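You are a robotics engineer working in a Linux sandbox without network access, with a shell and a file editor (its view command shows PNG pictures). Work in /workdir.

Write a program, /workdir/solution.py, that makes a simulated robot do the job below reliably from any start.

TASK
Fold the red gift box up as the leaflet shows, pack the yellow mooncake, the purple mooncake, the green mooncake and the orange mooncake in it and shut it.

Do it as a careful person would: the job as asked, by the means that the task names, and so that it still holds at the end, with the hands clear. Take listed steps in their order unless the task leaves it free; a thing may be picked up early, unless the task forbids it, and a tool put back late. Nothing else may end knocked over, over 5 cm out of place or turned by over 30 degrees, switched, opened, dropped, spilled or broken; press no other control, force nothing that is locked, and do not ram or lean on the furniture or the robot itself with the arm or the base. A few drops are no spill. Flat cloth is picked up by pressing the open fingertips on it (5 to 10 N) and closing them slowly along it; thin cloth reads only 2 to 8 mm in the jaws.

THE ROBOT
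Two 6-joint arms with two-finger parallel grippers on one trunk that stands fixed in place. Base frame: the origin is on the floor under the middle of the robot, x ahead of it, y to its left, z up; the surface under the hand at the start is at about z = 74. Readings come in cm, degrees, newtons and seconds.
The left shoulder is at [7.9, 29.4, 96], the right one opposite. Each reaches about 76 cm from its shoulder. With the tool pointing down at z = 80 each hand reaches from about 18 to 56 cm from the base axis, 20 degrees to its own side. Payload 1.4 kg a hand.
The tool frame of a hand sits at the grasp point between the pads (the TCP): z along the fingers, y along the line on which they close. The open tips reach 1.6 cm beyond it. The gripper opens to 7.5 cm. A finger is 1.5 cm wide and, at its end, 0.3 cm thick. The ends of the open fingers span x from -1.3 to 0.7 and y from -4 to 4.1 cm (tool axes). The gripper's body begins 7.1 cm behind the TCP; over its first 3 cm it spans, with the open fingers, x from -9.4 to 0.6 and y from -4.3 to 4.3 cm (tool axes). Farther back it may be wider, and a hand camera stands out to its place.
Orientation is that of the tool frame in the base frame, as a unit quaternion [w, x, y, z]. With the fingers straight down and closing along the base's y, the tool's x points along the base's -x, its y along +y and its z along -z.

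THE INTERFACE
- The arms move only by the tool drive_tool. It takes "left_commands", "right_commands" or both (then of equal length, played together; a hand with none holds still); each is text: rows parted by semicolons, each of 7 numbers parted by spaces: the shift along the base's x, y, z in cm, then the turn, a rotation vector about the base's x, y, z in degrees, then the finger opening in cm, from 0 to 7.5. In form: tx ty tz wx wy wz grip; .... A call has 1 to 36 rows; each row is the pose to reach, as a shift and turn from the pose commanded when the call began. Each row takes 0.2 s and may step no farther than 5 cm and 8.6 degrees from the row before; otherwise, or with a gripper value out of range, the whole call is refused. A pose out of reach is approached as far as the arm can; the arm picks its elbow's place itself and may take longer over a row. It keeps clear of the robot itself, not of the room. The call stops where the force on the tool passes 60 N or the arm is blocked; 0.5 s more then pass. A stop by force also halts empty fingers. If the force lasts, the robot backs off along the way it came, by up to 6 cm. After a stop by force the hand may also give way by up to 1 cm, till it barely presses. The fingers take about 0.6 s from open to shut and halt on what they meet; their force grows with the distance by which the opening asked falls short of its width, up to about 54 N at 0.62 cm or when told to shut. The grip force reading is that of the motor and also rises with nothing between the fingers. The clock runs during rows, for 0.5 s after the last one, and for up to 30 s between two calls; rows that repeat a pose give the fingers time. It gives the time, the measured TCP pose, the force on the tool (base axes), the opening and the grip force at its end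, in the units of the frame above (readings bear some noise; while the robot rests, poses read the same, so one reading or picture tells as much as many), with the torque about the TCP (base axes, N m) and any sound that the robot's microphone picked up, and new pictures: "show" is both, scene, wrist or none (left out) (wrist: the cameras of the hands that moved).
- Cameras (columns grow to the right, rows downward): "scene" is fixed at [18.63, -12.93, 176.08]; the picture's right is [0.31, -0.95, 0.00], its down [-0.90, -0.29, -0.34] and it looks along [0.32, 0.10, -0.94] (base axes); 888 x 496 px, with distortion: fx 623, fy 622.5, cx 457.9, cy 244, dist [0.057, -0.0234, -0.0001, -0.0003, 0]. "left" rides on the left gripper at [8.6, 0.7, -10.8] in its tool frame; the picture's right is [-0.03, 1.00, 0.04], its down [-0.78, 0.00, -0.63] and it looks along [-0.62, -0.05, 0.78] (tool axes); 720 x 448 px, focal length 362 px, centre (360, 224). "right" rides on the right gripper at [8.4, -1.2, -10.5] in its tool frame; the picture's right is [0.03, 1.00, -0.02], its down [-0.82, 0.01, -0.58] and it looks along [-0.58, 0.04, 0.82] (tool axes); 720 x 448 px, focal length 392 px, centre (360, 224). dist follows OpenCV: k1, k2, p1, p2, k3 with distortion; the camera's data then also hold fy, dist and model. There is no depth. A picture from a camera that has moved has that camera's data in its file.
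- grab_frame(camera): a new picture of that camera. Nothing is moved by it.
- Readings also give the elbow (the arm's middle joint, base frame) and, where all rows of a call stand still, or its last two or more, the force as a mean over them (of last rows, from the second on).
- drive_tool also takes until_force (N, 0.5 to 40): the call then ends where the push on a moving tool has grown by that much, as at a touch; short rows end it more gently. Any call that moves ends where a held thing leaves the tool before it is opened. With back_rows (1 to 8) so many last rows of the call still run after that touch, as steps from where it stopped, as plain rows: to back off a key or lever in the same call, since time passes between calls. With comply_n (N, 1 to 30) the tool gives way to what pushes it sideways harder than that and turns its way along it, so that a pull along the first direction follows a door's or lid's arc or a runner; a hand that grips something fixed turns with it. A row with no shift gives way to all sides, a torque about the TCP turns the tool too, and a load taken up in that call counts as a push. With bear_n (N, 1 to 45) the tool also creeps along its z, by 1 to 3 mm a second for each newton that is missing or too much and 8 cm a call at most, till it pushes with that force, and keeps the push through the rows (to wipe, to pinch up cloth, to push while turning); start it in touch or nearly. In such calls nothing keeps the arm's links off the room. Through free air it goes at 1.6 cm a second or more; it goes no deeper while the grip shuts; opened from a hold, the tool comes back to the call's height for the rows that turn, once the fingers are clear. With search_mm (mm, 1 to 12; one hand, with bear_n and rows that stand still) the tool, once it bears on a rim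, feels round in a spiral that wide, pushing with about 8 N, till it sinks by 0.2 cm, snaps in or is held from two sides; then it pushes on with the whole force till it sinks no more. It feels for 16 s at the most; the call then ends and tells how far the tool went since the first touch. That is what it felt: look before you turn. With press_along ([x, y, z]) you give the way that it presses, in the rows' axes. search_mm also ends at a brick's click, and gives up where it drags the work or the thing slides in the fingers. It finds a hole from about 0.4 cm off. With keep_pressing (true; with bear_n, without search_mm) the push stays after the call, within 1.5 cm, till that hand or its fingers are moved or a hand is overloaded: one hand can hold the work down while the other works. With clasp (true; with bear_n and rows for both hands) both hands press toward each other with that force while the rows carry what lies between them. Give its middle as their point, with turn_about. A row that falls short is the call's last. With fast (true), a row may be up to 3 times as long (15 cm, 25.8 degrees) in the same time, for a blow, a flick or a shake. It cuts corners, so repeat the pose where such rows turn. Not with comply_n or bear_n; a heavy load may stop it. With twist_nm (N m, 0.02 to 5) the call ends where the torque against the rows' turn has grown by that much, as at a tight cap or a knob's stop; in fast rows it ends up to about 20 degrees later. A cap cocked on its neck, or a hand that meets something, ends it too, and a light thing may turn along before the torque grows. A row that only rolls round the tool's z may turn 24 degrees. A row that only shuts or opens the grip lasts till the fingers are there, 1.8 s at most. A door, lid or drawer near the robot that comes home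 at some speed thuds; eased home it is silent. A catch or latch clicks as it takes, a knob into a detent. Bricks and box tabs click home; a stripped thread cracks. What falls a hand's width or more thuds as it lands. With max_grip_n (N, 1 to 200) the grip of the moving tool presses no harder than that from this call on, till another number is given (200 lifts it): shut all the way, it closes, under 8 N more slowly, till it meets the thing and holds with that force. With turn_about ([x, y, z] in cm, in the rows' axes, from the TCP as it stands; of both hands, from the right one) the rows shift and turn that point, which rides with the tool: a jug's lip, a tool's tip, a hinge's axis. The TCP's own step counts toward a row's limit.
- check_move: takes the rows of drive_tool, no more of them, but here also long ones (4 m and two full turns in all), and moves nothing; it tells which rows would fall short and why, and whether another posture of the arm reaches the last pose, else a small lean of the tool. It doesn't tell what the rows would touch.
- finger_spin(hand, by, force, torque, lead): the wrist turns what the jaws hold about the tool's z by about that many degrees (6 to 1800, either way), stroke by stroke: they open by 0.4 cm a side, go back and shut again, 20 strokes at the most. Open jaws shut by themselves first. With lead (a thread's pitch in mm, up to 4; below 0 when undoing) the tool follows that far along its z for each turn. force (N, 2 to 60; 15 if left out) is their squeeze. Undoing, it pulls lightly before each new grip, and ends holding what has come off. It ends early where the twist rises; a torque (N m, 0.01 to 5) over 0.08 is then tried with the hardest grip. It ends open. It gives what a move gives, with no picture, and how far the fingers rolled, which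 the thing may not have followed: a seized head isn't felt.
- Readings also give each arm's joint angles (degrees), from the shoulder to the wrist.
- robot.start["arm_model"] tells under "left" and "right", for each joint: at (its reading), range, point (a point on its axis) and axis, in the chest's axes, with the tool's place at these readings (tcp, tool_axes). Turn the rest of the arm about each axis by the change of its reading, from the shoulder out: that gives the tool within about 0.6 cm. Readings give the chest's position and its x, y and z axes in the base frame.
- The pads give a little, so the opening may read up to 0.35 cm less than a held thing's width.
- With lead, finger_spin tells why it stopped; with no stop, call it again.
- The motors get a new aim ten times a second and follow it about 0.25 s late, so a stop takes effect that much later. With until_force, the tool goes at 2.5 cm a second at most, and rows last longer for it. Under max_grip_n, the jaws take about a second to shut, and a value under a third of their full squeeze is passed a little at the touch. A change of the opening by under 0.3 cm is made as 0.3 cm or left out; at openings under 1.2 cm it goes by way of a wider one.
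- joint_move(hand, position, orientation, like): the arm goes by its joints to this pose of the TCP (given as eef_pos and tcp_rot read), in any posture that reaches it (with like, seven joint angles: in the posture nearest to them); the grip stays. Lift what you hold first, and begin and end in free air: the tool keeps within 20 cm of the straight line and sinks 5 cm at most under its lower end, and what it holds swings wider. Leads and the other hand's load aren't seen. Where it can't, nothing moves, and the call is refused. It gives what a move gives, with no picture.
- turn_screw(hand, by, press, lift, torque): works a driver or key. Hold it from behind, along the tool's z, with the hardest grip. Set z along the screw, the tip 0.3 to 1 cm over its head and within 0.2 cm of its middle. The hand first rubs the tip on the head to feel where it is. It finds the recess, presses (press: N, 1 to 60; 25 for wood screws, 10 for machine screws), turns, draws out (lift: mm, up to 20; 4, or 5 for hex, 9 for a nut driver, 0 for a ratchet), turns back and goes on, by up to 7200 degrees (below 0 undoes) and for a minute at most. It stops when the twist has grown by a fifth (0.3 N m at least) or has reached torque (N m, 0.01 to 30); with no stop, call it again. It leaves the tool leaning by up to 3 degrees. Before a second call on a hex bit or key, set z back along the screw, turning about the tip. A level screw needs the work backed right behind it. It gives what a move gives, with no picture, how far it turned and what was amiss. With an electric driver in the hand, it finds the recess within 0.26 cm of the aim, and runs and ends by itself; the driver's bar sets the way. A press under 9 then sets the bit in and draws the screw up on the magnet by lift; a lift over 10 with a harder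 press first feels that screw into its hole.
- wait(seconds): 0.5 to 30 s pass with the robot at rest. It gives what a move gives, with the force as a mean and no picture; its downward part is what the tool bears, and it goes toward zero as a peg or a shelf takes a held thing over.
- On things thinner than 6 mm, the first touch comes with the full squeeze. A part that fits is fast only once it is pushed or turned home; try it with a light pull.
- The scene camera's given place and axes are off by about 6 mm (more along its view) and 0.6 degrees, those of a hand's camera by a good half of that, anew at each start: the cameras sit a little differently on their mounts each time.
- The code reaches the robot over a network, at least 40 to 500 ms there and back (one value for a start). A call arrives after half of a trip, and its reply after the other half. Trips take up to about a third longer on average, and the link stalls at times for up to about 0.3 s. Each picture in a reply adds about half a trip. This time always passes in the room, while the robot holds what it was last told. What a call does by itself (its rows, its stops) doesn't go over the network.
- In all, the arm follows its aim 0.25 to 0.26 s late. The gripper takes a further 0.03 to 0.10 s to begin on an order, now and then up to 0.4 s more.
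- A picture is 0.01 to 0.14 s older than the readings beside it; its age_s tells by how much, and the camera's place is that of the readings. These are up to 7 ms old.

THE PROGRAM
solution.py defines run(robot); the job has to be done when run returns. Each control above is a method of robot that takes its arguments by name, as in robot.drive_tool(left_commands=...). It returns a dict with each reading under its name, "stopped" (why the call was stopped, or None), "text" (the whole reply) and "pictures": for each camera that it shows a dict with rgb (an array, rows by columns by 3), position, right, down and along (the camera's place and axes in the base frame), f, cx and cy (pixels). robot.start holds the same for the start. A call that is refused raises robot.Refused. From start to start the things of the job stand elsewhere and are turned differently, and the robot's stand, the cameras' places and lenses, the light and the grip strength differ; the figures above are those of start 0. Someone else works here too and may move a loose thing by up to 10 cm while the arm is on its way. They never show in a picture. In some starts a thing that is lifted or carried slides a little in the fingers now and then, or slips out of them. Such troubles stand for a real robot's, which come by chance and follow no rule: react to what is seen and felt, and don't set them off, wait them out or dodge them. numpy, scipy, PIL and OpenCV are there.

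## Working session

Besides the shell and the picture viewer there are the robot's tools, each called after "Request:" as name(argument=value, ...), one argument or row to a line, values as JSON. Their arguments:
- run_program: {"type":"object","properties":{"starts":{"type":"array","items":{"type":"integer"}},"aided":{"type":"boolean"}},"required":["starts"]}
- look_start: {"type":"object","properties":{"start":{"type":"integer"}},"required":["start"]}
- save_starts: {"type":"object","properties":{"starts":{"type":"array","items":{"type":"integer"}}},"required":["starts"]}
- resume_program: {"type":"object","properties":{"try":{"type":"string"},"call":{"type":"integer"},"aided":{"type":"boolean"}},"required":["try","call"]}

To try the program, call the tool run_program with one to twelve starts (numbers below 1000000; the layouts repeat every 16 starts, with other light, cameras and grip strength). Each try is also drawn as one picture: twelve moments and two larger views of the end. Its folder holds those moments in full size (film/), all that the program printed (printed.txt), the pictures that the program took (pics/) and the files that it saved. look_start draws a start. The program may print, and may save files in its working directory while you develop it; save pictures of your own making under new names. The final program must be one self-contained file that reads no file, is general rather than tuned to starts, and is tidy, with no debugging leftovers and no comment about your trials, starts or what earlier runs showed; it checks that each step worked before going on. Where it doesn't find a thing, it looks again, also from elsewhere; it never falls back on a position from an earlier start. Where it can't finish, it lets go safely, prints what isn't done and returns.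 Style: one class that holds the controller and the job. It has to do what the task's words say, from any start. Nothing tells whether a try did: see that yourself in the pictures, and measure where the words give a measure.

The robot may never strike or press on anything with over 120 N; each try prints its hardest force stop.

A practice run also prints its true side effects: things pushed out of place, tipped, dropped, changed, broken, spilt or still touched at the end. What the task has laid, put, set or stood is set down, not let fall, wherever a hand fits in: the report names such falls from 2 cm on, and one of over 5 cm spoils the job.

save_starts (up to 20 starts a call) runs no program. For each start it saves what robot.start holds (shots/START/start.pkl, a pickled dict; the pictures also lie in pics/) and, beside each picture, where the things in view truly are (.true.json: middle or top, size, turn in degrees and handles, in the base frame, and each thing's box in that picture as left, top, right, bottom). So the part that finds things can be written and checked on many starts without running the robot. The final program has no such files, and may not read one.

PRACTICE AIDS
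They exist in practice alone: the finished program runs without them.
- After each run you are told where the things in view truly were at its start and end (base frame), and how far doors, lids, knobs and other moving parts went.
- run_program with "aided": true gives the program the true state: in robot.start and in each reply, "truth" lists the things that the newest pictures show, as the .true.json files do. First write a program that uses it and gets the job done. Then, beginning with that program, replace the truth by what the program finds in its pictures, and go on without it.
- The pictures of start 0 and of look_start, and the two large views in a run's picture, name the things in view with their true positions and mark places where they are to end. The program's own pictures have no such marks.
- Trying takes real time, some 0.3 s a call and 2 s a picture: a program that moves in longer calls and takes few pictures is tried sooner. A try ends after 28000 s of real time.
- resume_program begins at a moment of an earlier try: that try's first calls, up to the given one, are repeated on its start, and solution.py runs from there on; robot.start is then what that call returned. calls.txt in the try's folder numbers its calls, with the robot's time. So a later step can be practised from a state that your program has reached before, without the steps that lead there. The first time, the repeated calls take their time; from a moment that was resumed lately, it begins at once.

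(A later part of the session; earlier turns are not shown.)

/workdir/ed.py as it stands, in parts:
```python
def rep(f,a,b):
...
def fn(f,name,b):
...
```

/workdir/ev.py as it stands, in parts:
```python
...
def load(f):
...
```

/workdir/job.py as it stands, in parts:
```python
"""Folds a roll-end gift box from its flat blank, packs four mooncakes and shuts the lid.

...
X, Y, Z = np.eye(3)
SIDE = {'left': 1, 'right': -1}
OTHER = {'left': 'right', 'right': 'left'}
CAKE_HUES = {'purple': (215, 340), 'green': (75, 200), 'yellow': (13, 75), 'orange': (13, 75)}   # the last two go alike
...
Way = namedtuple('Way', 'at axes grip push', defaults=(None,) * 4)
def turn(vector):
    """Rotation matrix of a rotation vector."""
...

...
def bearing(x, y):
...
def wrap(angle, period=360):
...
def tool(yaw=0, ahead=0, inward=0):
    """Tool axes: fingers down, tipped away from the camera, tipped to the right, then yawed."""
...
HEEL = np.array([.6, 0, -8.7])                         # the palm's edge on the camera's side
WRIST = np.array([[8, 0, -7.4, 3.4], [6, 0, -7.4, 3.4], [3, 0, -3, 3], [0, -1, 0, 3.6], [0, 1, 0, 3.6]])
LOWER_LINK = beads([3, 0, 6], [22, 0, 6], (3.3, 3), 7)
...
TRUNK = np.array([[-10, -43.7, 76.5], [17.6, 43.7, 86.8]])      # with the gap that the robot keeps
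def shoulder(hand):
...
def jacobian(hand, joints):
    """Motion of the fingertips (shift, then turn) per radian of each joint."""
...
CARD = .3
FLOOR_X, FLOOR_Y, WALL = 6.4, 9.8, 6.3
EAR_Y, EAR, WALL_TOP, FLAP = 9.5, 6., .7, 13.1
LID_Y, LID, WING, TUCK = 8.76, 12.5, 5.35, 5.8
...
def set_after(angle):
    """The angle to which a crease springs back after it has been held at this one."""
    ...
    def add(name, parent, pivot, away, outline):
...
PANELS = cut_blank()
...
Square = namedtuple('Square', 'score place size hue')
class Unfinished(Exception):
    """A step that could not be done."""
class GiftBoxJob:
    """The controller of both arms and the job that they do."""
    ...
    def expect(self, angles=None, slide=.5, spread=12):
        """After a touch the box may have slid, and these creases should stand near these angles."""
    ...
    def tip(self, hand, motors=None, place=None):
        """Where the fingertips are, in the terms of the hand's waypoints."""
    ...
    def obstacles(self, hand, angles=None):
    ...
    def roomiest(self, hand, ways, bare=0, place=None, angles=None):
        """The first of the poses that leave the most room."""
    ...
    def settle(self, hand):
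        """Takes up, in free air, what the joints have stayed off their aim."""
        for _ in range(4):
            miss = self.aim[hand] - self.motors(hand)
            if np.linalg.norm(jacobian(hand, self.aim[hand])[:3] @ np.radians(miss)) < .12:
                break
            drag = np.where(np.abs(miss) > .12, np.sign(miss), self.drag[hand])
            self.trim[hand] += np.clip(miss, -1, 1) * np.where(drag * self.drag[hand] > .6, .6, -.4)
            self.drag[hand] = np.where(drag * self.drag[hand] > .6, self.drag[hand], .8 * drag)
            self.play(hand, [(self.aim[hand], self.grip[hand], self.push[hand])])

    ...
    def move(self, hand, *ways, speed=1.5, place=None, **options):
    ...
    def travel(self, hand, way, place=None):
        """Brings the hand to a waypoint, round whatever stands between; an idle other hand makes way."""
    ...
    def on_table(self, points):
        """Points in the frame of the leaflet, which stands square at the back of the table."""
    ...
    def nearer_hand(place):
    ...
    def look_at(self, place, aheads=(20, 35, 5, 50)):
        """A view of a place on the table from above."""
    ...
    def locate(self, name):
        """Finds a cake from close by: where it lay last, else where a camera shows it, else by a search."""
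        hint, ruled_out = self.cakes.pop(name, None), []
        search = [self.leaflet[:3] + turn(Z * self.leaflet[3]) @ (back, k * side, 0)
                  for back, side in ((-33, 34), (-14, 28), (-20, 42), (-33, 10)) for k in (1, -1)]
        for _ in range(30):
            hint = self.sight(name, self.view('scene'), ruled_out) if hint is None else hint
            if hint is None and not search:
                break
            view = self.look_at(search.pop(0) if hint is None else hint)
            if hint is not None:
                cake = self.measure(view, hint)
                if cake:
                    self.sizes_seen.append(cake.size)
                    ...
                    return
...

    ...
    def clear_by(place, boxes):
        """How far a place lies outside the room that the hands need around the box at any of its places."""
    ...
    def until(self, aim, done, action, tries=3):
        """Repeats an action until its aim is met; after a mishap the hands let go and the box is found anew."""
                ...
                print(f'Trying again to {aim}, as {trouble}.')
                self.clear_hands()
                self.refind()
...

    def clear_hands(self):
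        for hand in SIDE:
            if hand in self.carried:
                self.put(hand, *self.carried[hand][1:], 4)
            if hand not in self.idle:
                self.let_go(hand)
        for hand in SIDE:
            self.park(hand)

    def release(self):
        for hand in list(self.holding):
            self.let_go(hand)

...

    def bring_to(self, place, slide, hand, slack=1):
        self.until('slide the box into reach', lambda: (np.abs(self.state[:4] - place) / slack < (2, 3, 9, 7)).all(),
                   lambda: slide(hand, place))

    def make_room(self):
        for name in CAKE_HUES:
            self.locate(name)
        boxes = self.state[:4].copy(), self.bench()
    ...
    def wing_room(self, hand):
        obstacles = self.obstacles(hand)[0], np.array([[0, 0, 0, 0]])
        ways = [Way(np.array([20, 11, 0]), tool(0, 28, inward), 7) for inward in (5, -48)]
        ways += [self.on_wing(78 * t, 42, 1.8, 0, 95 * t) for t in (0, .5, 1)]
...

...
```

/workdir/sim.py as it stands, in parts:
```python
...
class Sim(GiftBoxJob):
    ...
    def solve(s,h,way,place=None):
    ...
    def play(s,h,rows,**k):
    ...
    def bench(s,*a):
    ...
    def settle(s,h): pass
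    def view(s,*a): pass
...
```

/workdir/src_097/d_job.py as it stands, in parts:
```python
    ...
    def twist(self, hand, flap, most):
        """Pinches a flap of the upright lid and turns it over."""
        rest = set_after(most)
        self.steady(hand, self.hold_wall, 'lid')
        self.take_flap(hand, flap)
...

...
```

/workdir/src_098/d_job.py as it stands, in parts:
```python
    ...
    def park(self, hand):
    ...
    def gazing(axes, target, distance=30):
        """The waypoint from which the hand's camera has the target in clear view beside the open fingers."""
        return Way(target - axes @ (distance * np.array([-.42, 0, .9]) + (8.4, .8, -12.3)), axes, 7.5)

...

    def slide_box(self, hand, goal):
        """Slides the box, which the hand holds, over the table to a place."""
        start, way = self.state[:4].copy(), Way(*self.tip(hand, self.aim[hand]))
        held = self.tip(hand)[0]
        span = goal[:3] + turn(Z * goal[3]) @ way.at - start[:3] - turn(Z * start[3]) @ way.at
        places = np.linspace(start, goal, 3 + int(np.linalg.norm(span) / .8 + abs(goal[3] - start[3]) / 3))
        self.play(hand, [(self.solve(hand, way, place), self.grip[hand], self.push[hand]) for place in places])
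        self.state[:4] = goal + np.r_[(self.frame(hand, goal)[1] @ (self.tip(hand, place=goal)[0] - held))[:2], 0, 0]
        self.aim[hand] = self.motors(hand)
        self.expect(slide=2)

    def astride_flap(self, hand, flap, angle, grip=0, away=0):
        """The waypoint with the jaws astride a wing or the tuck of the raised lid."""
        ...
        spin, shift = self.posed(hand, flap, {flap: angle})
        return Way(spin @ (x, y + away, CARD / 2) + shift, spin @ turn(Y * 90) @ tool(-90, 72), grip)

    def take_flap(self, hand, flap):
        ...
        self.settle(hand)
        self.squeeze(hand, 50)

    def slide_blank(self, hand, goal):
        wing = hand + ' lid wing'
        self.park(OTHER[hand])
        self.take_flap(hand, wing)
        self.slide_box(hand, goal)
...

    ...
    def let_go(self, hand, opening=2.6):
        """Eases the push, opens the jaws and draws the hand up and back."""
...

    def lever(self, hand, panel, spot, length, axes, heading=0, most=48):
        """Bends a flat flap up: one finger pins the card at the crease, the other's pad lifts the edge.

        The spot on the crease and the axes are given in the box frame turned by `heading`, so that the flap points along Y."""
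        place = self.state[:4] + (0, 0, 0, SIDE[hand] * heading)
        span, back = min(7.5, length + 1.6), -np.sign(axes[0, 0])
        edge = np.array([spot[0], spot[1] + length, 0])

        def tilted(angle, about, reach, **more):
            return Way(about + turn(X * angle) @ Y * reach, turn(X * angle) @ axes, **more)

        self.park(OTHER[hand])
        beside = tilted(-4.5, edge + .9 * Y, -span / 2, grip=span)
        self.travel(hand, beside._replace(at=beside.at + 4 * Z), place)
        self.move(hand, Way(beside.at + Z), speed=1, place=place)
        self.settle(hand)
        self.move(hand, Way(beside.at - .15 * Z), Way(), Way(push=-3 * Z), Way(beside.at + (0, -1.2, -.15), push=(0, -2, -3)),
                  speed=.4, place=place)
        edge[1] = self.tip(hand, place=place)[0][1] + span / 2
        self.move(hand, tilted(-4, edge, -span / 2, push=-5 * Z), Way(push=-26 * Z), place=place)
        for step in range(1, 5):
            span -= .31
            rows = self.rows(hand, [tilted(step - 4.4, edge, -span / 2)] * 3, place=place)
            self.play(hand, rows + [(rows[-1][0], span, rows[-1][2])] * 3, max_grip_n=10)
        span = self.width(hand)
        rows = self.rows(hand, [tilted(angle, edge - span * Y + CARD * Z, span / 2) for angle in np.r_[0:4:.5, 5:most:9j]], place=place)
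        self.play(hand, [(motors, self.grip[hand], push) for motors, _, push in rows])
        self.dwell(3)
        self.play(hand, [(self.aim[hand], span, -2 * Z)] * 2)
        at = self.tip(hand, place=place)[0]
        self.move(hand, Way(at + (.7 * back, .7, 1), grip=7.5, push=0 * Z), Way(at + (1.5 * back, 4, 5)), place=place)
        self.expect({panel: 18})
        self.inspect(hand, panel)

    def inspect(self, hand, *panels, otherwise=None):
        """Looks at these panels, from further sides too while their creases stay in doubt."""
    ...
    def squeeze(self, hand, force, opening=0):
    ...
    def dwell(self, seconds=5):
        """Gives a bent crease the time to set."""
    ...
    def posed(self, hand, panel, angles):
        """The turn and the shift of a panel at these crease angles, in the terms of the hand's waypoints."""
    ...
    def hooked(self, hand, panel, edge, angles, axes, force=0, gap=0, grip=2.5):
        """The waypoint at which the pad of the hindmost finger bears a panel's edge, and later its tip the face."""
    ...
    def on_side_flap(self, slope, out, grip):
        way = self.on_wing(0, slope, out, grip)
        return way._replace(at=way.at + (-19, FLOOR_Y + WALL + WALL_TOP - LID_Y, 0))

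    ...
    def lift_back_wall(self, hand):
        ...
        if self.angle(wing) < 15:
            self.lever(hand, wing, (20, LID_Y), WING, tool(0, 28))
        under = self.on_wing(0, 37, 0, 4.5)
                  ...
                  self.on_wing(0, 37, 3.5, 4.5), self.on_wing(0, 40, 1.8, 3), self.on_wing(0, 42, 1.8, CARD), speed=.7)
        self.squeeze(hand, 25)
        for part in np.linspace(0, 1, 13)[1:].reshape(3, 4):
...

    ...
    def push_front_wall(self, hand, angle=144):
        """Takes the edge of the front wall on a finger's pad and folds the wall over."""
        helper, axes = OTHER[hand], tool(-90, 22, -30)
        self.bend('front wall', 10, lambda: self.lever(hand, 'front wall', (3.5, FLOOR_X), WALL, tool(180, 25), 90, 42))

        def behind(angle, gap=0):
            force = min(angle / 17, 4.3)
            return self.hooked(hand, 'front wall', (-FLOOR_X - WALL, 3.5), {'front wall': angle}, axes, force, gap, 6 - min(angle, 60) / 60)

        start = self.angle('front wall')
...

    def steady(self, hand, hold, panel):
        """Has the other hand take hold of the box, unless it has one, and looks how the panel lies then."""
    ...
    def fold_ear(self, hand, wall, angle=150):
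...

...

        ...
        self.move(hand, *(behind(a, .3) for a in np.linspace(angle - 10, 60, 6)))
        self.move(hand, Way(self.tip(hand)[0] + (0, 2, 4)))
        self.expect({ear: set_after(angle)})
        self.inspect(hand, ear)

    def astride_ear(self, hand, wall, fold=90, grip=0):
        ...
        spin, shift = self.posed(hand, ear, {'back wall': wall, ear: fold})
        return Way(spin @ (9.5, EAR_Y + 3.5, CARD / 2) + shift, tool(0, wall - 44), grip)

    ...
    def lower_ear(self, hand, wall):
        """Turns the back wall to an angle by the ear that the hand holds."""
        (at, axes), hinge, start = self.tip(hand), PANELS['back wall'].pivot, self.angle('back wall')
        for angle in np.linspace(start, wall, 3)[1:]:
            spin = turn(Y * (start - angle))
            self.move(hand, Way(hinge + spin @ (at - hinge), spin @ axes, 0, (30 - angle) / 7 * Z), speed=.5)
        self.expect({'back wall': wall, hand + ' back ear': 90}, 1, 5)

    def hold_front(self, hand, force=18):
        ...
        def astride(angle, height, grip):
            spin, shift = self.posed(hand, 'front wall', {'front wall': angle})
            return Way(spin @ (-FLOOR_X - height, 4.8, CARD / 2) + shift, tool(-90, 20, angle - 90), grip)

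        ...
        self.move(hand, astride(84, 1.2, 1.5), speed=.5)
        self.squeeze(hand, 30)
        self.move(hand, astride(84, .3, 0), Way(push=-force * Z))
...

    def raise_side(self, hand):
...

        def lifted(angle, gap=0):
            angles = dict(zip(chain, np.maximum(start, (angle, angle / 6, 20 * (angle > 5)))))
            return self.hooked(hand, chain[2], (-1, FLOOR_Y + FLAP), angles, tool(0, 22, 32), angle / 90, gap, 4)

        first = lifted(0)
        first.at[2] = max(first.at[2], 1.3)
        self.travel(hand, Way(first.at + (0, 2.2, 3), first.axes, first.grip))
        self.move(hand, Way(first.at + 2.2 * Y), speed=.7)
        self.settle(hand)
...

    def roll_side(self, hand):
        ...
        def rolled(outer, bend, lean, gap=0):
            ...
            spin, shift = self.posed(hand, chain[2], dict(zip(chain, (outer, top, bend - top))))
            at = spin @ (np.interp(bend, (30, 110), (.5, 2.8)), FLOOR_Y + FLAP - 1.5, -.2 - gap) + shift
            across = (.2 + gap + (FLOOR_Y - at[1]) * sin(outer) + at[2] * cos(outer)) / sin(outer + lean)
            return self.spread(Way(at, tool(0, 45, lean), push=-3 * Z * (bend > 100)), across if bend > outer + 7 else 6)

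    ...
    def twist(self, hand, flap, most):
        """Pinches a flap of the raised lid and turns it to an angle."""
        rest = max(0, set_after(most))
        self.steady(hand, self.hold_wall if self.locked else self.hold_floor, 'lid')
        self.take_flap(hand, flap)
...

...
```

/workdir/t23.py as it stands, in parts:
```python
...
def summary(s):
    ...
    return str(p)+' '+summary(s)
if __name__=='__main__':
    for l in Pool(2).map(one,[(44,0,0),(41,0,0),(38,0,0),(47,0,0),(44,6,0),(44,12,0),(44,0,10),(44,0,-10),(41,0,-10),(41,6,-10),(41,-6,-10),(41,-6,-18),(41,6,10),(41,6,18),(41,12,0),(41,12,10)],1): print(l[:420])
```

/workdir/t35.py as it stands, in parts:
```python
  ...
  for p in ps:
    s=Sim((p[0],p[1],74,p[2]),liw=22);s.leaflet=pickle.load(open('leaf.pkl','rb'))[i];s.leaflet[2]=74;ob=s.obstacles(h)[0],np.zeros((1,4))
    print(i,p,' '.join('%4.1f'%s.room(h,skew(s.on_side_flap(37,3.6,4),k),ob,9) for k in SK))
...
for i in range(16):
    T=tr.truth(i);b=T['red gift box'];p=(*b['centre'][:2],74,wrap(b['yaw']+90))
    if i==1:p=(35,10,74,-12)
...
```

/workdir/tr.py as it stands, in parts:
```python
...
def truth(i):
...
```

```bash
cd /workdir && cat > e3.py <<'E'
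from ed import *
fn('d','lever','''    def lever(self, hand, panel, spot, length, axes, heading=0, most=48):
        """Bends a flat flap up: one finger pins the card at the crease, the other's pad lifts the edge.

        The spot on the crease and the axes are given in the box frame turned by `heading`, so that the flap points along Y."""
        place = self.state[:4] + (0, 0, 0, SIDE[hand] * heading)
        span, edge = min(7.5, length + 1.6), np.array([spot[0], spot[1] + length, 0])

        def tilted(angle, about, reach, **more):
            return Way(about + turn(X * angle) @ Y * reach, turn(X * angle) @ axes, **more)

        def levered(angle):
            return tilted(angle, edge - span * Y + CARD * Z, span / 2, push=(0, min(0, angle / 2 - 5), -26))

        self.park(OTHER[hand])
        beside = tilted(-4.5, edge + .9 * Y, -span / 2, grip=span)
        self.travel(hand, beside._replace(at=beside.at + 4 * Z), place)
        self.move(hand, Way(beside.at + Z), speed=1, place=place)
        self.settle(hand)
        self.move(hand, Way(beside.at - .15 * Z), Way(), Way(push=-3 * Z), Way(beside.at + (0, -1.2, -.15), push=(0, -2, -3)),
                  speed=.4, place=place)
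        edge[1] = self.tip(hand, place=place)[0][1] + span / 2
        self.move(hand, tilted(-4, edge, -span / 2, push=(0, -3, -8)), Way(push=(0, -5, -26)), place=place)
        for angle in np.linspace(-3.4, -.4, 5):
            span -= .31
            rows = self.rows(hand, [tilted(angle, edge, -span / 2)] * 3, place=place)
            self.play(hand, rows + [(rows[-1][0], span, rows[-1][2])] * 3, max_grip_n=10)
        span = self.width(hand)
        self.move(hand, *map(levered, np.r_[0:4:.5, 5:most:9j]), place=place)
        self.dwell(3)
        self.move(hand, *map(levered, np.linspace(most, 24, 5)), place=place)
        self.move(hand, Way(grip=span, push=-2 * Z), Way(grip=7.5, push=0 * Z))
        self.move(hand, Way(self.tip(hand, place=place)[0] + (0, 2, 5)), place=place, speed=1)
        self.expect({panel: 18})
        self.inspect(hand, panel)
''')
rep('d',"WING, tool(0, 28))","WING, tool(0, 33))")
rep('f',"tool(0, 28, inward), 7)","tool(0, 33, inward), 7)")
rep('f',"""        wing = hand + ' lid wing'
        self.until('straighten the ' + wing, lambda: self.angle(wing) < 15, lambda: self.twist(hand, wing, -15))
""","")
rep('d',"""        rest = max(0, set_after(most))
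        self.steady(hand, self.hold_wall if self.locked else self.hold_floor, 'lid')""","""        rest = set_after(most)
        self.steady(hand, self.hold_wall, 'lid')""")
rep('d',"np.interp(bend, (30, 110), (.5, 2.8))","np.interp(bend, (30, 110), (.5, 1.2))")
rep('d',"tool(0, 45, lean)","tool(0, 47, lean)")
rep('d',"Way(hinge + spin @ (at - hinge), spin @ axes, 0, (30 - angle) / 7 * Z)","Way(hinge + spin @ (at - hinge), tool(0, angle - 46), 0, (30 - angle) / 7 * Z)")
rep('d',"(at, axes), hinge, start = self.tip(hand), PANELS","at, hinge, start = self.tip(hand)[0], PANELS")
rep('d',"tool(0, wall - 44), grip)","tool(0, wall - 46), grip)")
rep('d',"(-FLOOR_X - height, 4.8, CARD / 2) + shift, tool(-90, 20, angle - 90)","(-FLOOR_X - height, 4.3, CARD / 2) + shift, tool(-90, 32, angle - 90)")
fn('d','slide_box','''    def slide_box(self, hand, goal):
        """Slides the box, which the hand has pinched, over the table to a place."""
        start, push = self.state[:4].copy(), self.frame(hand)[1].T @ self.push[hand]
        self.move(hand, Way(push=0 * Z))
        held = Way(*self.tip(hand))
        span = goal[:3] + turn(Z * goal[3]) @ held.at - start[:3] - turn(Z * start[3]) @ held.at
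        places = np.linspace(start, goal, 3 + int(np.linalg.norm(span) / .8 + abs(goal[3] - start[3]) / 3))
        self.play(hand, [(self.solve(hand, held._replace(at=held.at + .1 * Z), place), self.grip[hand], 0 * Z) for place in places])
        self.state[:4] = goal + np.r_[(self.frame(hand, goal)[1] @ (self.tip(hand, place=goal)[0] - held.at))[:2], 0, 0]
        self.move(hand, held._replace(push=push))
        self.expect(slide=2)
''')
fn('d','squeeze','''    def squeeze(self, hand, force):
        self.play(hand, [(self.aim[hand], 0, self.push[hand])] * 5, max_grip_n=force)

    def pinch(self, hand, force=50, thickness=CARD):
        self.squeeze(hand, force)
        if not thickness / 3 < self.width(hand) < thickness + .6:
            raise Unfinished(f'the {hand} hand has missed the card')
''')
s=open('src/d_job.py').read()
s=s.replace("""        self.squeeze(hand, 50)
        self.move(hand, Way(push=-16 * Z))""","""        self.pinch(hand, 50, 3 * CARD)
        self.move(hand, Way(push=-16 * Z))""").replace("self.squeeze(hand, 50)","self.pinch(hand)").replace("self.squeeze(hand, 25)","self.pinch(hand, 25)").replace("self.squeeze(hand, 30)","self.pinch(hand, 30)")
open('src/d_job.py','w').write(s)
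rep('d',"""        return Way(spin @ (x, y + away, CARD / 2) + shift, spin @ turn(Y * 90) @ tool(-90, 72), grip)""","""        axes = spin @ turn(Y * 90) @ tool(-90, np.interp(self.angle('back wall'), (55, 80), (88, 72)))
        return Way(spin @ (x, y + away, CARD / 2) + shift, axes, grip)""")
rep('d',"""        return way._replace(at=way.at + (-19, FLOOR_Y + WALL + WALL_TOP - LID_Y, 0))""","""        return Way(way.at + (-19, FLOOR_Y + WALL + WALL_TOP - LID_Y, 0), way.axes @ turn(-Y * 18), grip)""")
fn('d','hooked','''    def hooked(self, hand, panel, edge, angles, hook, depth, gap=0):
        """The waypoint at which the pad of the hindmost finger bears a panel's edge, and later its tip the face.

        `hook` gives the axes, the opening, and the push toward the panel's crease and on its face."""
        spin, shift = self.posed(hand, panel, angles)
        out = np.cross(Z, PANELS[panel].axis) * (1, SIDE[hand], 1)
        spoke, face = spin @ out, spin[:, 2]
        on_pad = spoke @ out > -hook.axes[:, 2] @ out
        forward = -np.sign(hook.axes[:, 1] @ out) * hook.axes[:, 1]
        pad = np.cross(forward, np.cross(out, Z)) if on_pad else spoke
        at = spin @ (*edge, 0) + shift - depth * pad - (gap + .1) * face + forward * hook.grip / 2
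        return hook._replace(at=at, push=np.array([-spoke, face]).T @ hook.push * (gap <= 0))
''')
rep('d',"""            force = min(angle / 17, 4.3)
            return self.hooked(hand, 'front wall', (-FLOOR_X - WALL, 3.5), {'front wall': angle}, axes, force, gap, 6 - min(angle, 60) / 60)
""","""            hook = Way(None, tool(-90, 22, -30), 6 - min(angle, 60) / 60, (2 * (angle < 37), min(angle / 17, 4.3)))
            return self.hooked(hand, 'front wall', (-FLOOR_X - WALL, 3.5), {'front wall': angle}, hook,
                               np.interp(angle, (45, 75), (2, 1.2)), gap)
""")
rep('d',"        helper, axes = OTHER[hand], tool(-90, 22, -30)\n","        helper = OTHER[hand]\n")
rep('d',"""            return self.hooked(hand, chain[2], (-1, FLOOR_Y + FLAP), angles, tool(0, 22, 32), angle / 90, gap, 4)
""","""            hook = Way(None, tool(0, 22, np.interp(angle, (30, 90), (50, 32))), 4.5, (0, angle / 80))
            return self.hooked(hand, chain[2], (-1, FLOOR_Y + FLAP), angles, hook, 2.6, gap)
""")
rep('d',"""        first.at[2] = max(first.at[2], 1.3)
        self.travel(hand, Way(first.at + (0, 2.2, 3), first.axes, first.grip))
        self.move(hand, Way(first.at + 2.2 * Y), speed=.7)""","""        first.at[2] = max(first.at[2], 2.2)
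        self.travel(hand, Way(first.at + (0, 3.5, 3), first.axes, first.grip))
        self.move(hand, Way(first.at + 3.5 * Y), speed=.7)""")
rep('d',"""        self.move(hand, Way(self.tip(hand)[0] + (0, 2, 4)))
        self.expect({chain[0]: 55""","""        at = self.tip(hand)[0]
        self.move(hand, Way(at + (0, 2.5, 1)), Way(at + (0, 3, 5)))
        self.expect({chain[0]: 50""")
fn('f','bring_to','''    def bring_to(self, place, slide, hand, slack=1):
        def near(slack):
            return (np.abs(self.state[:4] - place) / slack < (2, 3, 9, 7)).all()

        limits = iter(slack * np.array([1, 1.3, 2, 2.5]))
        self.until('slide the box into reach', lambda: near(next(limits)), lambda: slide(hand, place))
''')
fn('f','clear_hands','''    def clear_hands(self):
        """Sets down and lets go of everything; a hand that is hindered tries again after the other."""
        for hand in ('left', 'right') * 2:
            try:
                if hand in self.carried:
                    self.put(hand, *self.carried[hand][1:], 4)
                if hand not in self.idle:
                    self.let_go(hand)
                self.park(hand)
            except (Unfinished, self.robot.Refused) as trouble:
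                print(f'In drawing back, {trouble}.')
''')
rep('c',"""            if np.linalg.norm(jacobian(hand, self.aim[hand])[:3] @ np.radians(miss)) < .12:""","""            if np.linalg.norm(jacobian(hand, self.aim[hand])[:3] @ np.radians(miss)) < .12 or hand in self.adrift:""")
fn('e','look_at','''    def look_at(self, place, aheads=(20, 35, 5, 50, -10, -20), yaws=(0, -40, 40, -80, 80)):
        """A view of a place on the table from above, past the robot's trunk."""
        hand = self.nearer_hand(place)
        frame = np.r_[place[:3], bearing(*(place[:3] - shoulder(hand))[:2])]
        ways = [self.gazing(tool(yaw, ahead), 0 * Z, distance) for distance in (28, 36) for ahead in aheads for yaw in yaws]
        rays = np.array([self.frame(hand, frame)[1] @ (way.at + way.axes @ EYE) for way in ways])
        gaps = place[0] + rays[:, 0] / rays[:, 2] * (TRUNK[1, 2] - place[2]) - TRUNK[1, 0]
        ways = [way for way, gap in zip(ways, gaps) if gap >= min(3, np.median(gaps))]
        self.travel(hand, self.roomiest(hand, ways, place=frame), frame)
        self.idle.add(hand)
        return self.view(hand)
''')
rep('d',"+ (8.4, .8, -12.3)), axes","+ EYE), axes")
rep('a',"WRIST = np","EYE = np.array([8.4, .8, -12.3])\nWRIST = np")
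rep('e',"cake = self.measure(view, hint)\n","cake = self.measure(view, hint) or self.measure(self.look_at(hint, yaws=(60, -60, 20)), hint)\n")
E
python3 e3.py; sh build.sh; cat >> sim.py <<'E'
    def pinch(s,h,*a): s.squeeze(h,50)
E
cat > t36.py <<'E'
from t23 import *
class S2(Sim):
    def locate(s,n):
        h=s.cakes.pop(n,None);h=s.C[n] if h is None else h;s.look_at(h);s.cakes[n]=h
    def measure(s,v,p): return Square(1,p,s.cake_size,0)
    def camera_pose(s,*a): return np.zeros(3),0
    def holds_cake(s,h): return True
    def width(s,h): return 5.5 if h in s.carried else s.grip[h]
    def put(s,h,held,place,*a):
        s.o+=' %s%s>%d,%d'%(s.carried[h][0][0],'%d'%bearing(-held.axes[2,2],held.axes[0,2]),*place[:2]);return GiftBoxJob.put(s,h,held,place,*a)
def one(i):
    T=tr.truth(i);b=T['red gift box'];s=S2((*b['centre'][:2],b['centre'][2]-.15,wrap(b['yaw']+90)))
    s.leaflet=pickle.load(open('leaf.pkl','rb'))[i];s.leaflet[2]=s.state[2];s.o='%d'%i
    s.table_front=s.on_table(s.obstacles('left')[0].data)[:,0].min()+2
    s.C={n:np.r_[T[n+' mooncake']['centre'][:2],s.state[2],T[n+' mooncake']['yaw']] if n+' mooncake' in T else np.r_[{8:(20,-56)}.get(i,(45,45)),s.state[2],0] for n in CAKE_HUES}
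    try: s.make_room()
    except Unfinished as e: s.o+=' EXC %s'%e
    bx=s.state[:4],s.bench()
    return s.o+' | '+' '.join('%.0f'%s.clear_by(c,bx) for c in s.cakes.values())+' | '+summary(s)
if __name__=='__main__':
    for l in Pool(2).map(one,list(map(int,sys.argv[1:])) or range(16),1): print(l[:330])
E
time python3 t36.py 2>&1 | tail -16 | sed 's/pick:. arm[-0-9.]*//g'
```

```text
0 p25>47,-35 y24>42,50 o25>57,-41 | 1 2 9 8 |  | 
1 g25>42,-52 p24>46,40 | 4 3 12 3 |  | 
2 o25>40,53 p24>49,45 g25>46,-41 y25>57,-37 | 11 2 2 0 |  | 
3 p24>45,-43 y39>48,34 o25>39,-55 | 4 3 0 14 |  | 
4 o25>45,42 p25>44,-47 g24>49,-36 y24>57,39 | 4 11 -0 1 |  | 
5 g25>45,-48 o25>48,38 | 5 -1 1 4 |  | 
6 p25>36,58 y39>51,-33 o25>47,61 g24>80,-23 g60>80,-23 g60>80,-23 g60>80,-23 | 6 -0 1 0 |  |  | put:r deg37 | pick:r deg8
7 y25>36,58 o25>49,57 g45>28,50 EXC the left hand has no free way | -13 6 1 | 
8 p25>19,-69 y25>54,17 y25>54,17 y25>54,17 y25>54,17 g25>8,-71 | 5 2 -12 11 |  | 
9 g0>36,58 p24>41,-34 o24>53,-34 | -0 10 0 0 | close_in:l trunk-0.3 | pick:l trunk-0.3 |  | 
10 y24>45,-43 p24>55,-37 g24>44,46 o25>37,38 | 4 1 6 1 |  | 
11 p24>47,-35 y25>41,52 g25>53,54 o25>59,-35 | 2 4 1 2 |  | 
12 y24>37,-58 g25>42,33 o25>54,34 p24>46,-51 | 9 -0 0 0 |  | 
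13 p25>42,50 y25>48,-35 o25>32,56 g25>36,-35 | 0 1 8 1 |  | 
14 y25>43,48 g25>47,-35 p25>55,50 o24>40,-43 | 2 2 1 10 |  | 
15 g25>40,-54 o25>51,35 y0>39,37 | 4 13 0 1 |  | 
real	0m55.821s
user	1m44.139s
sys	0m0.209s
```

```bash
cd /workdir && ls | head -100 | tr '\n' ' ' && wc -l src/*.py && cat src/c_move.py
```

```text
__pycache__ build.sh cal.pkl col.py dev.py e1.py e2.py e3.py ed.py ev.py go.sh job.py leaf.pkl lg.sh lg2.sh lib.py mont.py old_d_job.py old_d_job2.py pics pnp.py rp.py runs shots sim.py so.py solution.py src src_096 src_097 src_098 st.sh start0 t1.py t10.py t11.py t12.py t13.py t14.py t15.py t16.py t17.py t18.py t19.py t2.py t20.py t21.py t22.py t23.py t24.py t25.py t26.py t27.py t28.py t29.py t3.py t30.py t31.py t32.py t33.py t34.py t35.py t36.py t4.py t5.py t6.py t7.py t8.py t9.py tr.py v vis.py x1.py    310 src/a_head.py
   398 src/b_see.py
   238 src/c_move.py
   550 src/d_job.py
   219 src/e_cake.py
   173 src/f_main.py
  1888 total
    # ------------------------------------------------------------------------ moving

    def frame(self, hand, place=None):
        """Origin and axes in which a hand's waypoints are given; the right hand's are mirrored."""
        place = self.state if place is None else place
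        return np.array(place[:3]), turn(Z * place[3]) * (1, SIDE[hand], 1)

    def tip(self, hand, motors=None, place=None):
        """Where the fingertips are, in the terms of the hand's waypoints."""
        origin, frame = self.frame(hand, place)
        at, axes = true_links(self.state, hand, self.motors(hand) if motors is None else motors)[3]
        return frame.T @ (at - origin), frame.T @ axes * (1, SIDE[hand], 1)

    def solve(self, hand, way, place=None):
        """The motor angles that truly bring the fingertips to a waypoint."""
        origin, frame = self.frame(hand, place)
        error, foot = self.state[ARM[hand]], shoulder(hand)
        base = turn(error[3:6])
        at = foot + base.T @ (origin + frame @ way.at - foot - error[:3])
        axes = base.T @ (frame @ way.axes * (1, SIDE[hand], 1)) @ turn(-error[12:])
        return solve_arm(hand, at, axes, error[6:12])

    def clearance(self, hand, motors, grip, obstacles, bare=0):
        """The arm's gaps to the cakes and the other arm, the box, the table, the trunk, the leaflet and the walls.

        The last `bare` cm of the fingers may touch the box and the table."""
        card, spheres = obstacles
        body = self.body(hand, motors, grip)
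        at, radius = body[:, :3], body[:, 3]
        counts = np.r_[np.tile(-FINGER[:, 2] > bare, 2), np.ones(len(body) - 2 * len(FINGER), bool)]
        x, y, z = ((at - self.leaflet[:3]) @ turn(Z * self.leaflet[3])).T
        stand = np.c_[z * sin(LEAFLET_LEAN) - x * cos(LEAFLET_LEAN), np.abs(y) - LEAFLET_HALF,
                      z - LEAFLET_LENGTH * cos(LEAFLET_LEAN)] - 1
        gaps = [(cdist(at, spheres[:, :3]) - spheres[:, 3]).min(1) - radius,
                (card.query(at, distance_upper_bound=12)[0] - radius - CARD)[counts],
                (at[:, 2] - radius - self.state[2])[counts]]
        for outside in (np.maximum(TRUNK[0] - at, at - TRUNK[1]), stand):
            gaps.append(np.linalg.norm(np.maximum(outside, 0), axis=1) + np.minimum(outside.max(1), 0) - radius)
        gaps[3] = np.r_[gaps[3], (np.linalg.norm(at - shoulder(hand) + 2 * Z, axis=1) - radius - 7)[:-len(UPPER_LINK)]]
        gaps[4] = np.r_[gaps[4], TABLE_HALF - np.abs(y) - radius]
        return np.array([gap.min() for gap in gaps])

    def bent(self, angles):
        """The estimate with some creases at other angles."""
        state = self.state.copy()
        for name, angle in (angles or {}).items():
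            state[CREASE[name]] = angle
        return state

    def obstacles(self, hand, angles=None):
        turns, shifts = panel_frames(self.bent(angles))
        card = np.einsum('pij,pj->pi', turns[FACES[0], :, :2], FACES[1]) + shifts[FACES[0]]
        return cKDTree(card), np.vstack([self.body(OTHER[hand]), self.cake_spheres()])

    def room(self, hand, way, obstacles, bare=0, place=None):
        """How freely a hand takes a pose: its least gap, less what it misses the pose by."""
        motors = self.solve(hand, way, place)
        at, axes = self.tip(hand, motors, place)
        miss = 3 * np.linalg.norm(at - way.at) + np.linalg.norm(turn_of(axes @ way.axes.T)) / 5
        gap = min(self.clearance(hand, motors, way.grip, obstacles, bare).min(), 2)
        if way.push is not None:
            asked = motors + self.give(hand, motors, self.frame(hand, place)[1] @ way.push)
            gap = min(gap, self.clearance(hand, asked, way.grip, obstacles)[3])
        return gap - miss

    def roomiest(self, hand, ways, bare=0, place=None, angles=None):
        """The first of the poses that leave the most room."""
        obstacles = self.obstacles(hand, angles)
        return max(ways, key=lambda way: round(self.room(hand, way, obstacles, bare, place), 1))

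    def give(self, hand, motors, push):
        """How far the soft joints give under a push."""
        arm = links(hand, motors)[3][1] @ self.contact[hand]
        return np.degrees(jacobian(hand, motors).T @ np.r_[push + .6 * Z, np.cross(arm, push * Z)] / 100 / STIFFNESS)

    def command(self, hand, motors, push):
        """The pose to ask for: beyond the wanted one by what the joints stick, sag and give."""
        friction = np.array([.3, .3 + .024 * np.linalg.norm(jacobian(hand, motors)[:2, 0]), .9, 1.05, .85, 1])
        aim = motors + friction * self.drag[hand] + self.give(hand, motors, push) + self.trim[hand]
        tip, axes = links(hand, np.clip(aim, LOWEST - 2, HIGHEST + 2))[3]
        return tip - TCP_TO_TIP * axes[:, 2], axes

    def drive(self, hand, poses, **options):
        """One call through as many of the poses as it takes; tells how many are done and why it ended early."""
        origin, axes = self.commanded[hand]
        path, (at, spin) = [], self.commanded[hand]
        for i, (goal, goal_spin, grip) in enumerate(poses[:36]):
            shift, swing = goal - at, turn_of(goal_spin @ spin.T)
            count = 1 + int(max(np.linalg.norm(shift) / 4.8, np.linalg.norm(swing) / 8.4))
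            path += [(at + shift * t, turn(swing * t) @ spin, grip, int(i + t)) for t in np.arange(1, count + 1) / count]
            at, spin = goal, goal_spin
        path = path[:36]
        text = ';'.join(' '.join(f'{number:.3f}' for number in (*(at - origin), *turn_of(spin @ axes.T), grip))
                        for at, spin, grip, _ in path)
        self.take(self.robot.drive_tool(**{hand + '_commands': text}, **options))
        why = self.reading['stopped'] or ''.join(self.reading[key] for key in self.reading if 'out of reach' in key)
        if not why:
            self.commanded[hand] = path[-1][:2]
            return path[-1][3], ''
        for halted in SIDE if self.reading['stopped'] else [hand]:
            self.commanded[halted] = self.read_tcp(halted)
            self.adrift.add(halted)
        row = re.search(r'row (\d+)', why)
        return path[min(int(row[1]), len(path)) - 1][3] if row else 0, why

    def play(self, hand, rows, **options):
        """Drives a hand through rows of motor angles, opening and push (base axes)."""
        poses = []
        for motors, grip, push in rows:
            self.drag[hand] = np.clip(self.drag[hand] + (motors - self.aim[hand]) / .4, -1, 1)
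            self.aim[hand], self.grip[hand], self.push[hand] = motors, grip, push
            poses.append((*self.command(hand, motors, push), np.clip(grip, 0, 7.5)))
        stops = 0
        while poses:
            done, why = self.drive(hand, poses, **options)
            poses, stops = poses[done:], stops + bool(why)
            if stops > 3 or (self.reading['stopped'] and 'left the tool' not in why):
                self.aim[hand], self.push[hand] = self.motors(hand), np.zeros(3)
                raise Unfinished(f'the {hand} hand was stopped: {why}')
            if self.reading['stopped']:
                other = OTHER[hand]
                self.drive(other, [(*self.command(other, self.aim[other], self.push[other]), self.grip[other])])

    def settle(self, hand):
        """Takes up, in free air, what the joints have stayed off their aim."""
        for _ in range(4):
            miss = self.aim[hand] - self.motors(hand)
            if np.linalg.norm(jacobian(hand, self.aim[hand])[:3] @ np.radians(miss)) < .12 or hand in self.adrift:
                break
            drag = np.where(np.abs(miss) > .12, np.sign(miss), self.drag[hand])
            self.trim[hand] += np.clip(miss, -1, 1) * np.where(drag * self.drag[hand] > .6, .6, -.4)
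            self.drag[hand] = np.where(drag * self.drag[hand] > .6, self.drag[hand], .8 * drag)
            self.play(hand, [(self.aim[hand], self.grip[hand], self.push[hand])])

    def regain(self, hand):
        """After a stop the robot's commanded pose is unknown; a move by the joints sets it anew."""
        at, axes = self.command(hand, self.aim[hand], np.zeros(3))
        x, y, z, w = Rotation.from_matrix(axes).as_quat()
        try:
            self.take(self.robot.joint_move(hand=hand, position=at.tolist(), orientation=[w, x, y, z],
                                            like=self.reading[hand + '_joint angles']))
        except self.robot.Refused:
            return
        self.commanded[hand] = at, axes
        self.adrift.discard(hand)

    def rows(self, hand, ways, speed=1.5, place=None):
        """Rows along straight lines through the waypoints, at `speed` cm a row."""
        frame = self.frame(hand, place)[1]
        last = Way(*self.tip(hand, self.aim[hand], place), self.grip[hand], frame.T @ self.push[hand])
        rows = []
        for way in ways:
            way = Way(*(old if new is None else np.asarray(new, float) for old, new in zip(last, way)))
            shift, spin, gain = way.at - last.at, turn_of(way.axes @ last.axes.T), way.push - last.push
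            count = 1 + int(max(np.linalg.norm(shift) / speed, np.linalg.norm(spin) / 6,
                                np.linalg.norm(gain) / 3, abs(way.grip - last.grip) / 2 / speed))
            for t in np.arange(1, count + 1) / count:
                motors = self.solve(hand, Way(last.at + shift * t, turn(spin * t) @ last.axes), place)
                rows.append((motors, last.grip + (way.grip - last.grip) * t, frame @ (last.push + gain * t)))
            last = way
        return rows

    def move(self, hand, *ways, speed=1.5, place=None, **options):
        self.play(hand, self.rows(hand, ways, speed, place), **options)

    def follow(self, hand, ways):
        """Pushes card along the waypoints, step by step, and harder by as much as the fingertips lag."""
        extra = 0
        for way in ways:
            along = way.push / (np.linalg.norm(way.push) + 1e-9)
            self.move(hand, way._replace(push=way.push + extra * along), speed=.7)
            slope = jacobian(hand, self.aim[hand])[:3].T @ self.frame(hand)[1] @ along
            lag = (self.tip(hand, self.aim[hand])[0] - self.tip(hand)[0]) @ along
            extra = np.clip(extra + .8 * lag / max(.3, (slope ** 2 / STIFFNESS).sum() / 100), -2, 5)

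    def steer(self, hand, ways):
        """Like `follow`, for card that gives way in any direction."""
        extra = np.zeros(3)
        for way in ways:
            self.move(hand, way._replace(push=way.push + extra), speed=.7)
            slope = jacobian(hand, self.aim[hand])[:3].T @ self.frame(hand)[1]
            lag = self.tip(hand, self.aim[hand])[0] - self.tip(hand)[0]
            extra += .8 * np.linalg.solve(slope.T / STIFFNESS @ slope / 100 + .2 * np.eye(3), lag)
            extra /= max(1, np.linalg.norm(extra) / 4)

    @staticmethod
    def sweep(hand, stops):
        """Evenly spaced motor angles through the stops."""
        path = []
        for a, b in zip(stops, stops[1:]):
            rate = jacobian(hand, (a + b) / 2) @ np.radians(b - a)
            count = 1 + int(max(np.linalg.norm(rate[:3]) / 2.5, np.degrees(np.linalg.norm(rate[3:])) / 7,
                                np.abs(b - a).max() / 8))
            path += list(np.linspace(a, b, count + 1)[1:])
        return path

    def route(self, hand, goal, grip):
        """Motor angles through free air to the goal, and the least gaps once the hand is under way."""
        obstacles = self.obstacles(hand)
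        ends, grips = (self.aim[hand], goal), (self.grip[hand], grip)
        poses = [links(hand, end)[3] for end in ends]
        wanted = [min(2, self.clearance(hand, *end, obstacles).min()) for end in zip(ends, grips)]
        chance = np.random.default_rng(0)
        best = None
        for attempt in range(60):
            lift = Z * (2 + attempt % 5 * 4) + chance.normal(size=(2, 3)) * min(attempt // 5 * 2, 7)
            vias = [solve_arm(hand, at + by, axes) for (at, axes), by in zip(poses, lift)] if attempt else []
            path = self.sweep(hand, [ends[0], *vias, ends[1]])
            path = [(motors, grips[2 * i + 2 > len(path)]) for i, motors in enumerate(path)]
            gaps = np.array([self.clearance(hand, *row, obstacles) for row in path])
            steps = np.arange(len(path))
            short = np.minimum(2, np.minimum(wanted[0] + .3 * steps, wanted[1] + .3 * steps[::-1])) - gaps.min(1)
            cost = (np.maximum(short, 0) ** 2).sum() + .02 * len(path)
            if best is None or cost < best[0]:
                best = cost, path, gaps[len(path) // 3:].min(0)
            if short.max() < .3:
                break
        return best[1:]

    def travel(self, hand, way, place=None):
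        """Brings the hand to a waypoint, round whatever stands between; an idle other hand makes way."""
        if hand in self.holding:
            self.let_go(hand)
        grip, goal = self.grip[hand] if way.grip is None else way.grip, self.solve(hand, way, place)
        self.idle.discard(hand)
        path, gaps = self.route(hand, goal, grip)
        other = self.body(OTHER[hand])
        near = min((cdist(body[:, :3], other[:, :3]) - body[:, 3:] - other[:, 3]).min()
                   for body in (self.body(hand, *row) for row in path[len(path) // 3:]))
        if near < 4 and OTHER[hand] in self.idle:
            self.park(OTHER[hand])
            path, gaps = self.route(hand, goal, grip)
        if gaps[[0, 2, 3]].min() < -1:
            raise Unfinished(f'the {hand} hand has no free way')
        self.trim[hand], self.contact[hand] = np.zeros(6), np.zeros(3)
        self.play(hand, [(*row, np.zeros(3)) for row in path])
        if hand in self.adrift:
            self.regain(hand)
```

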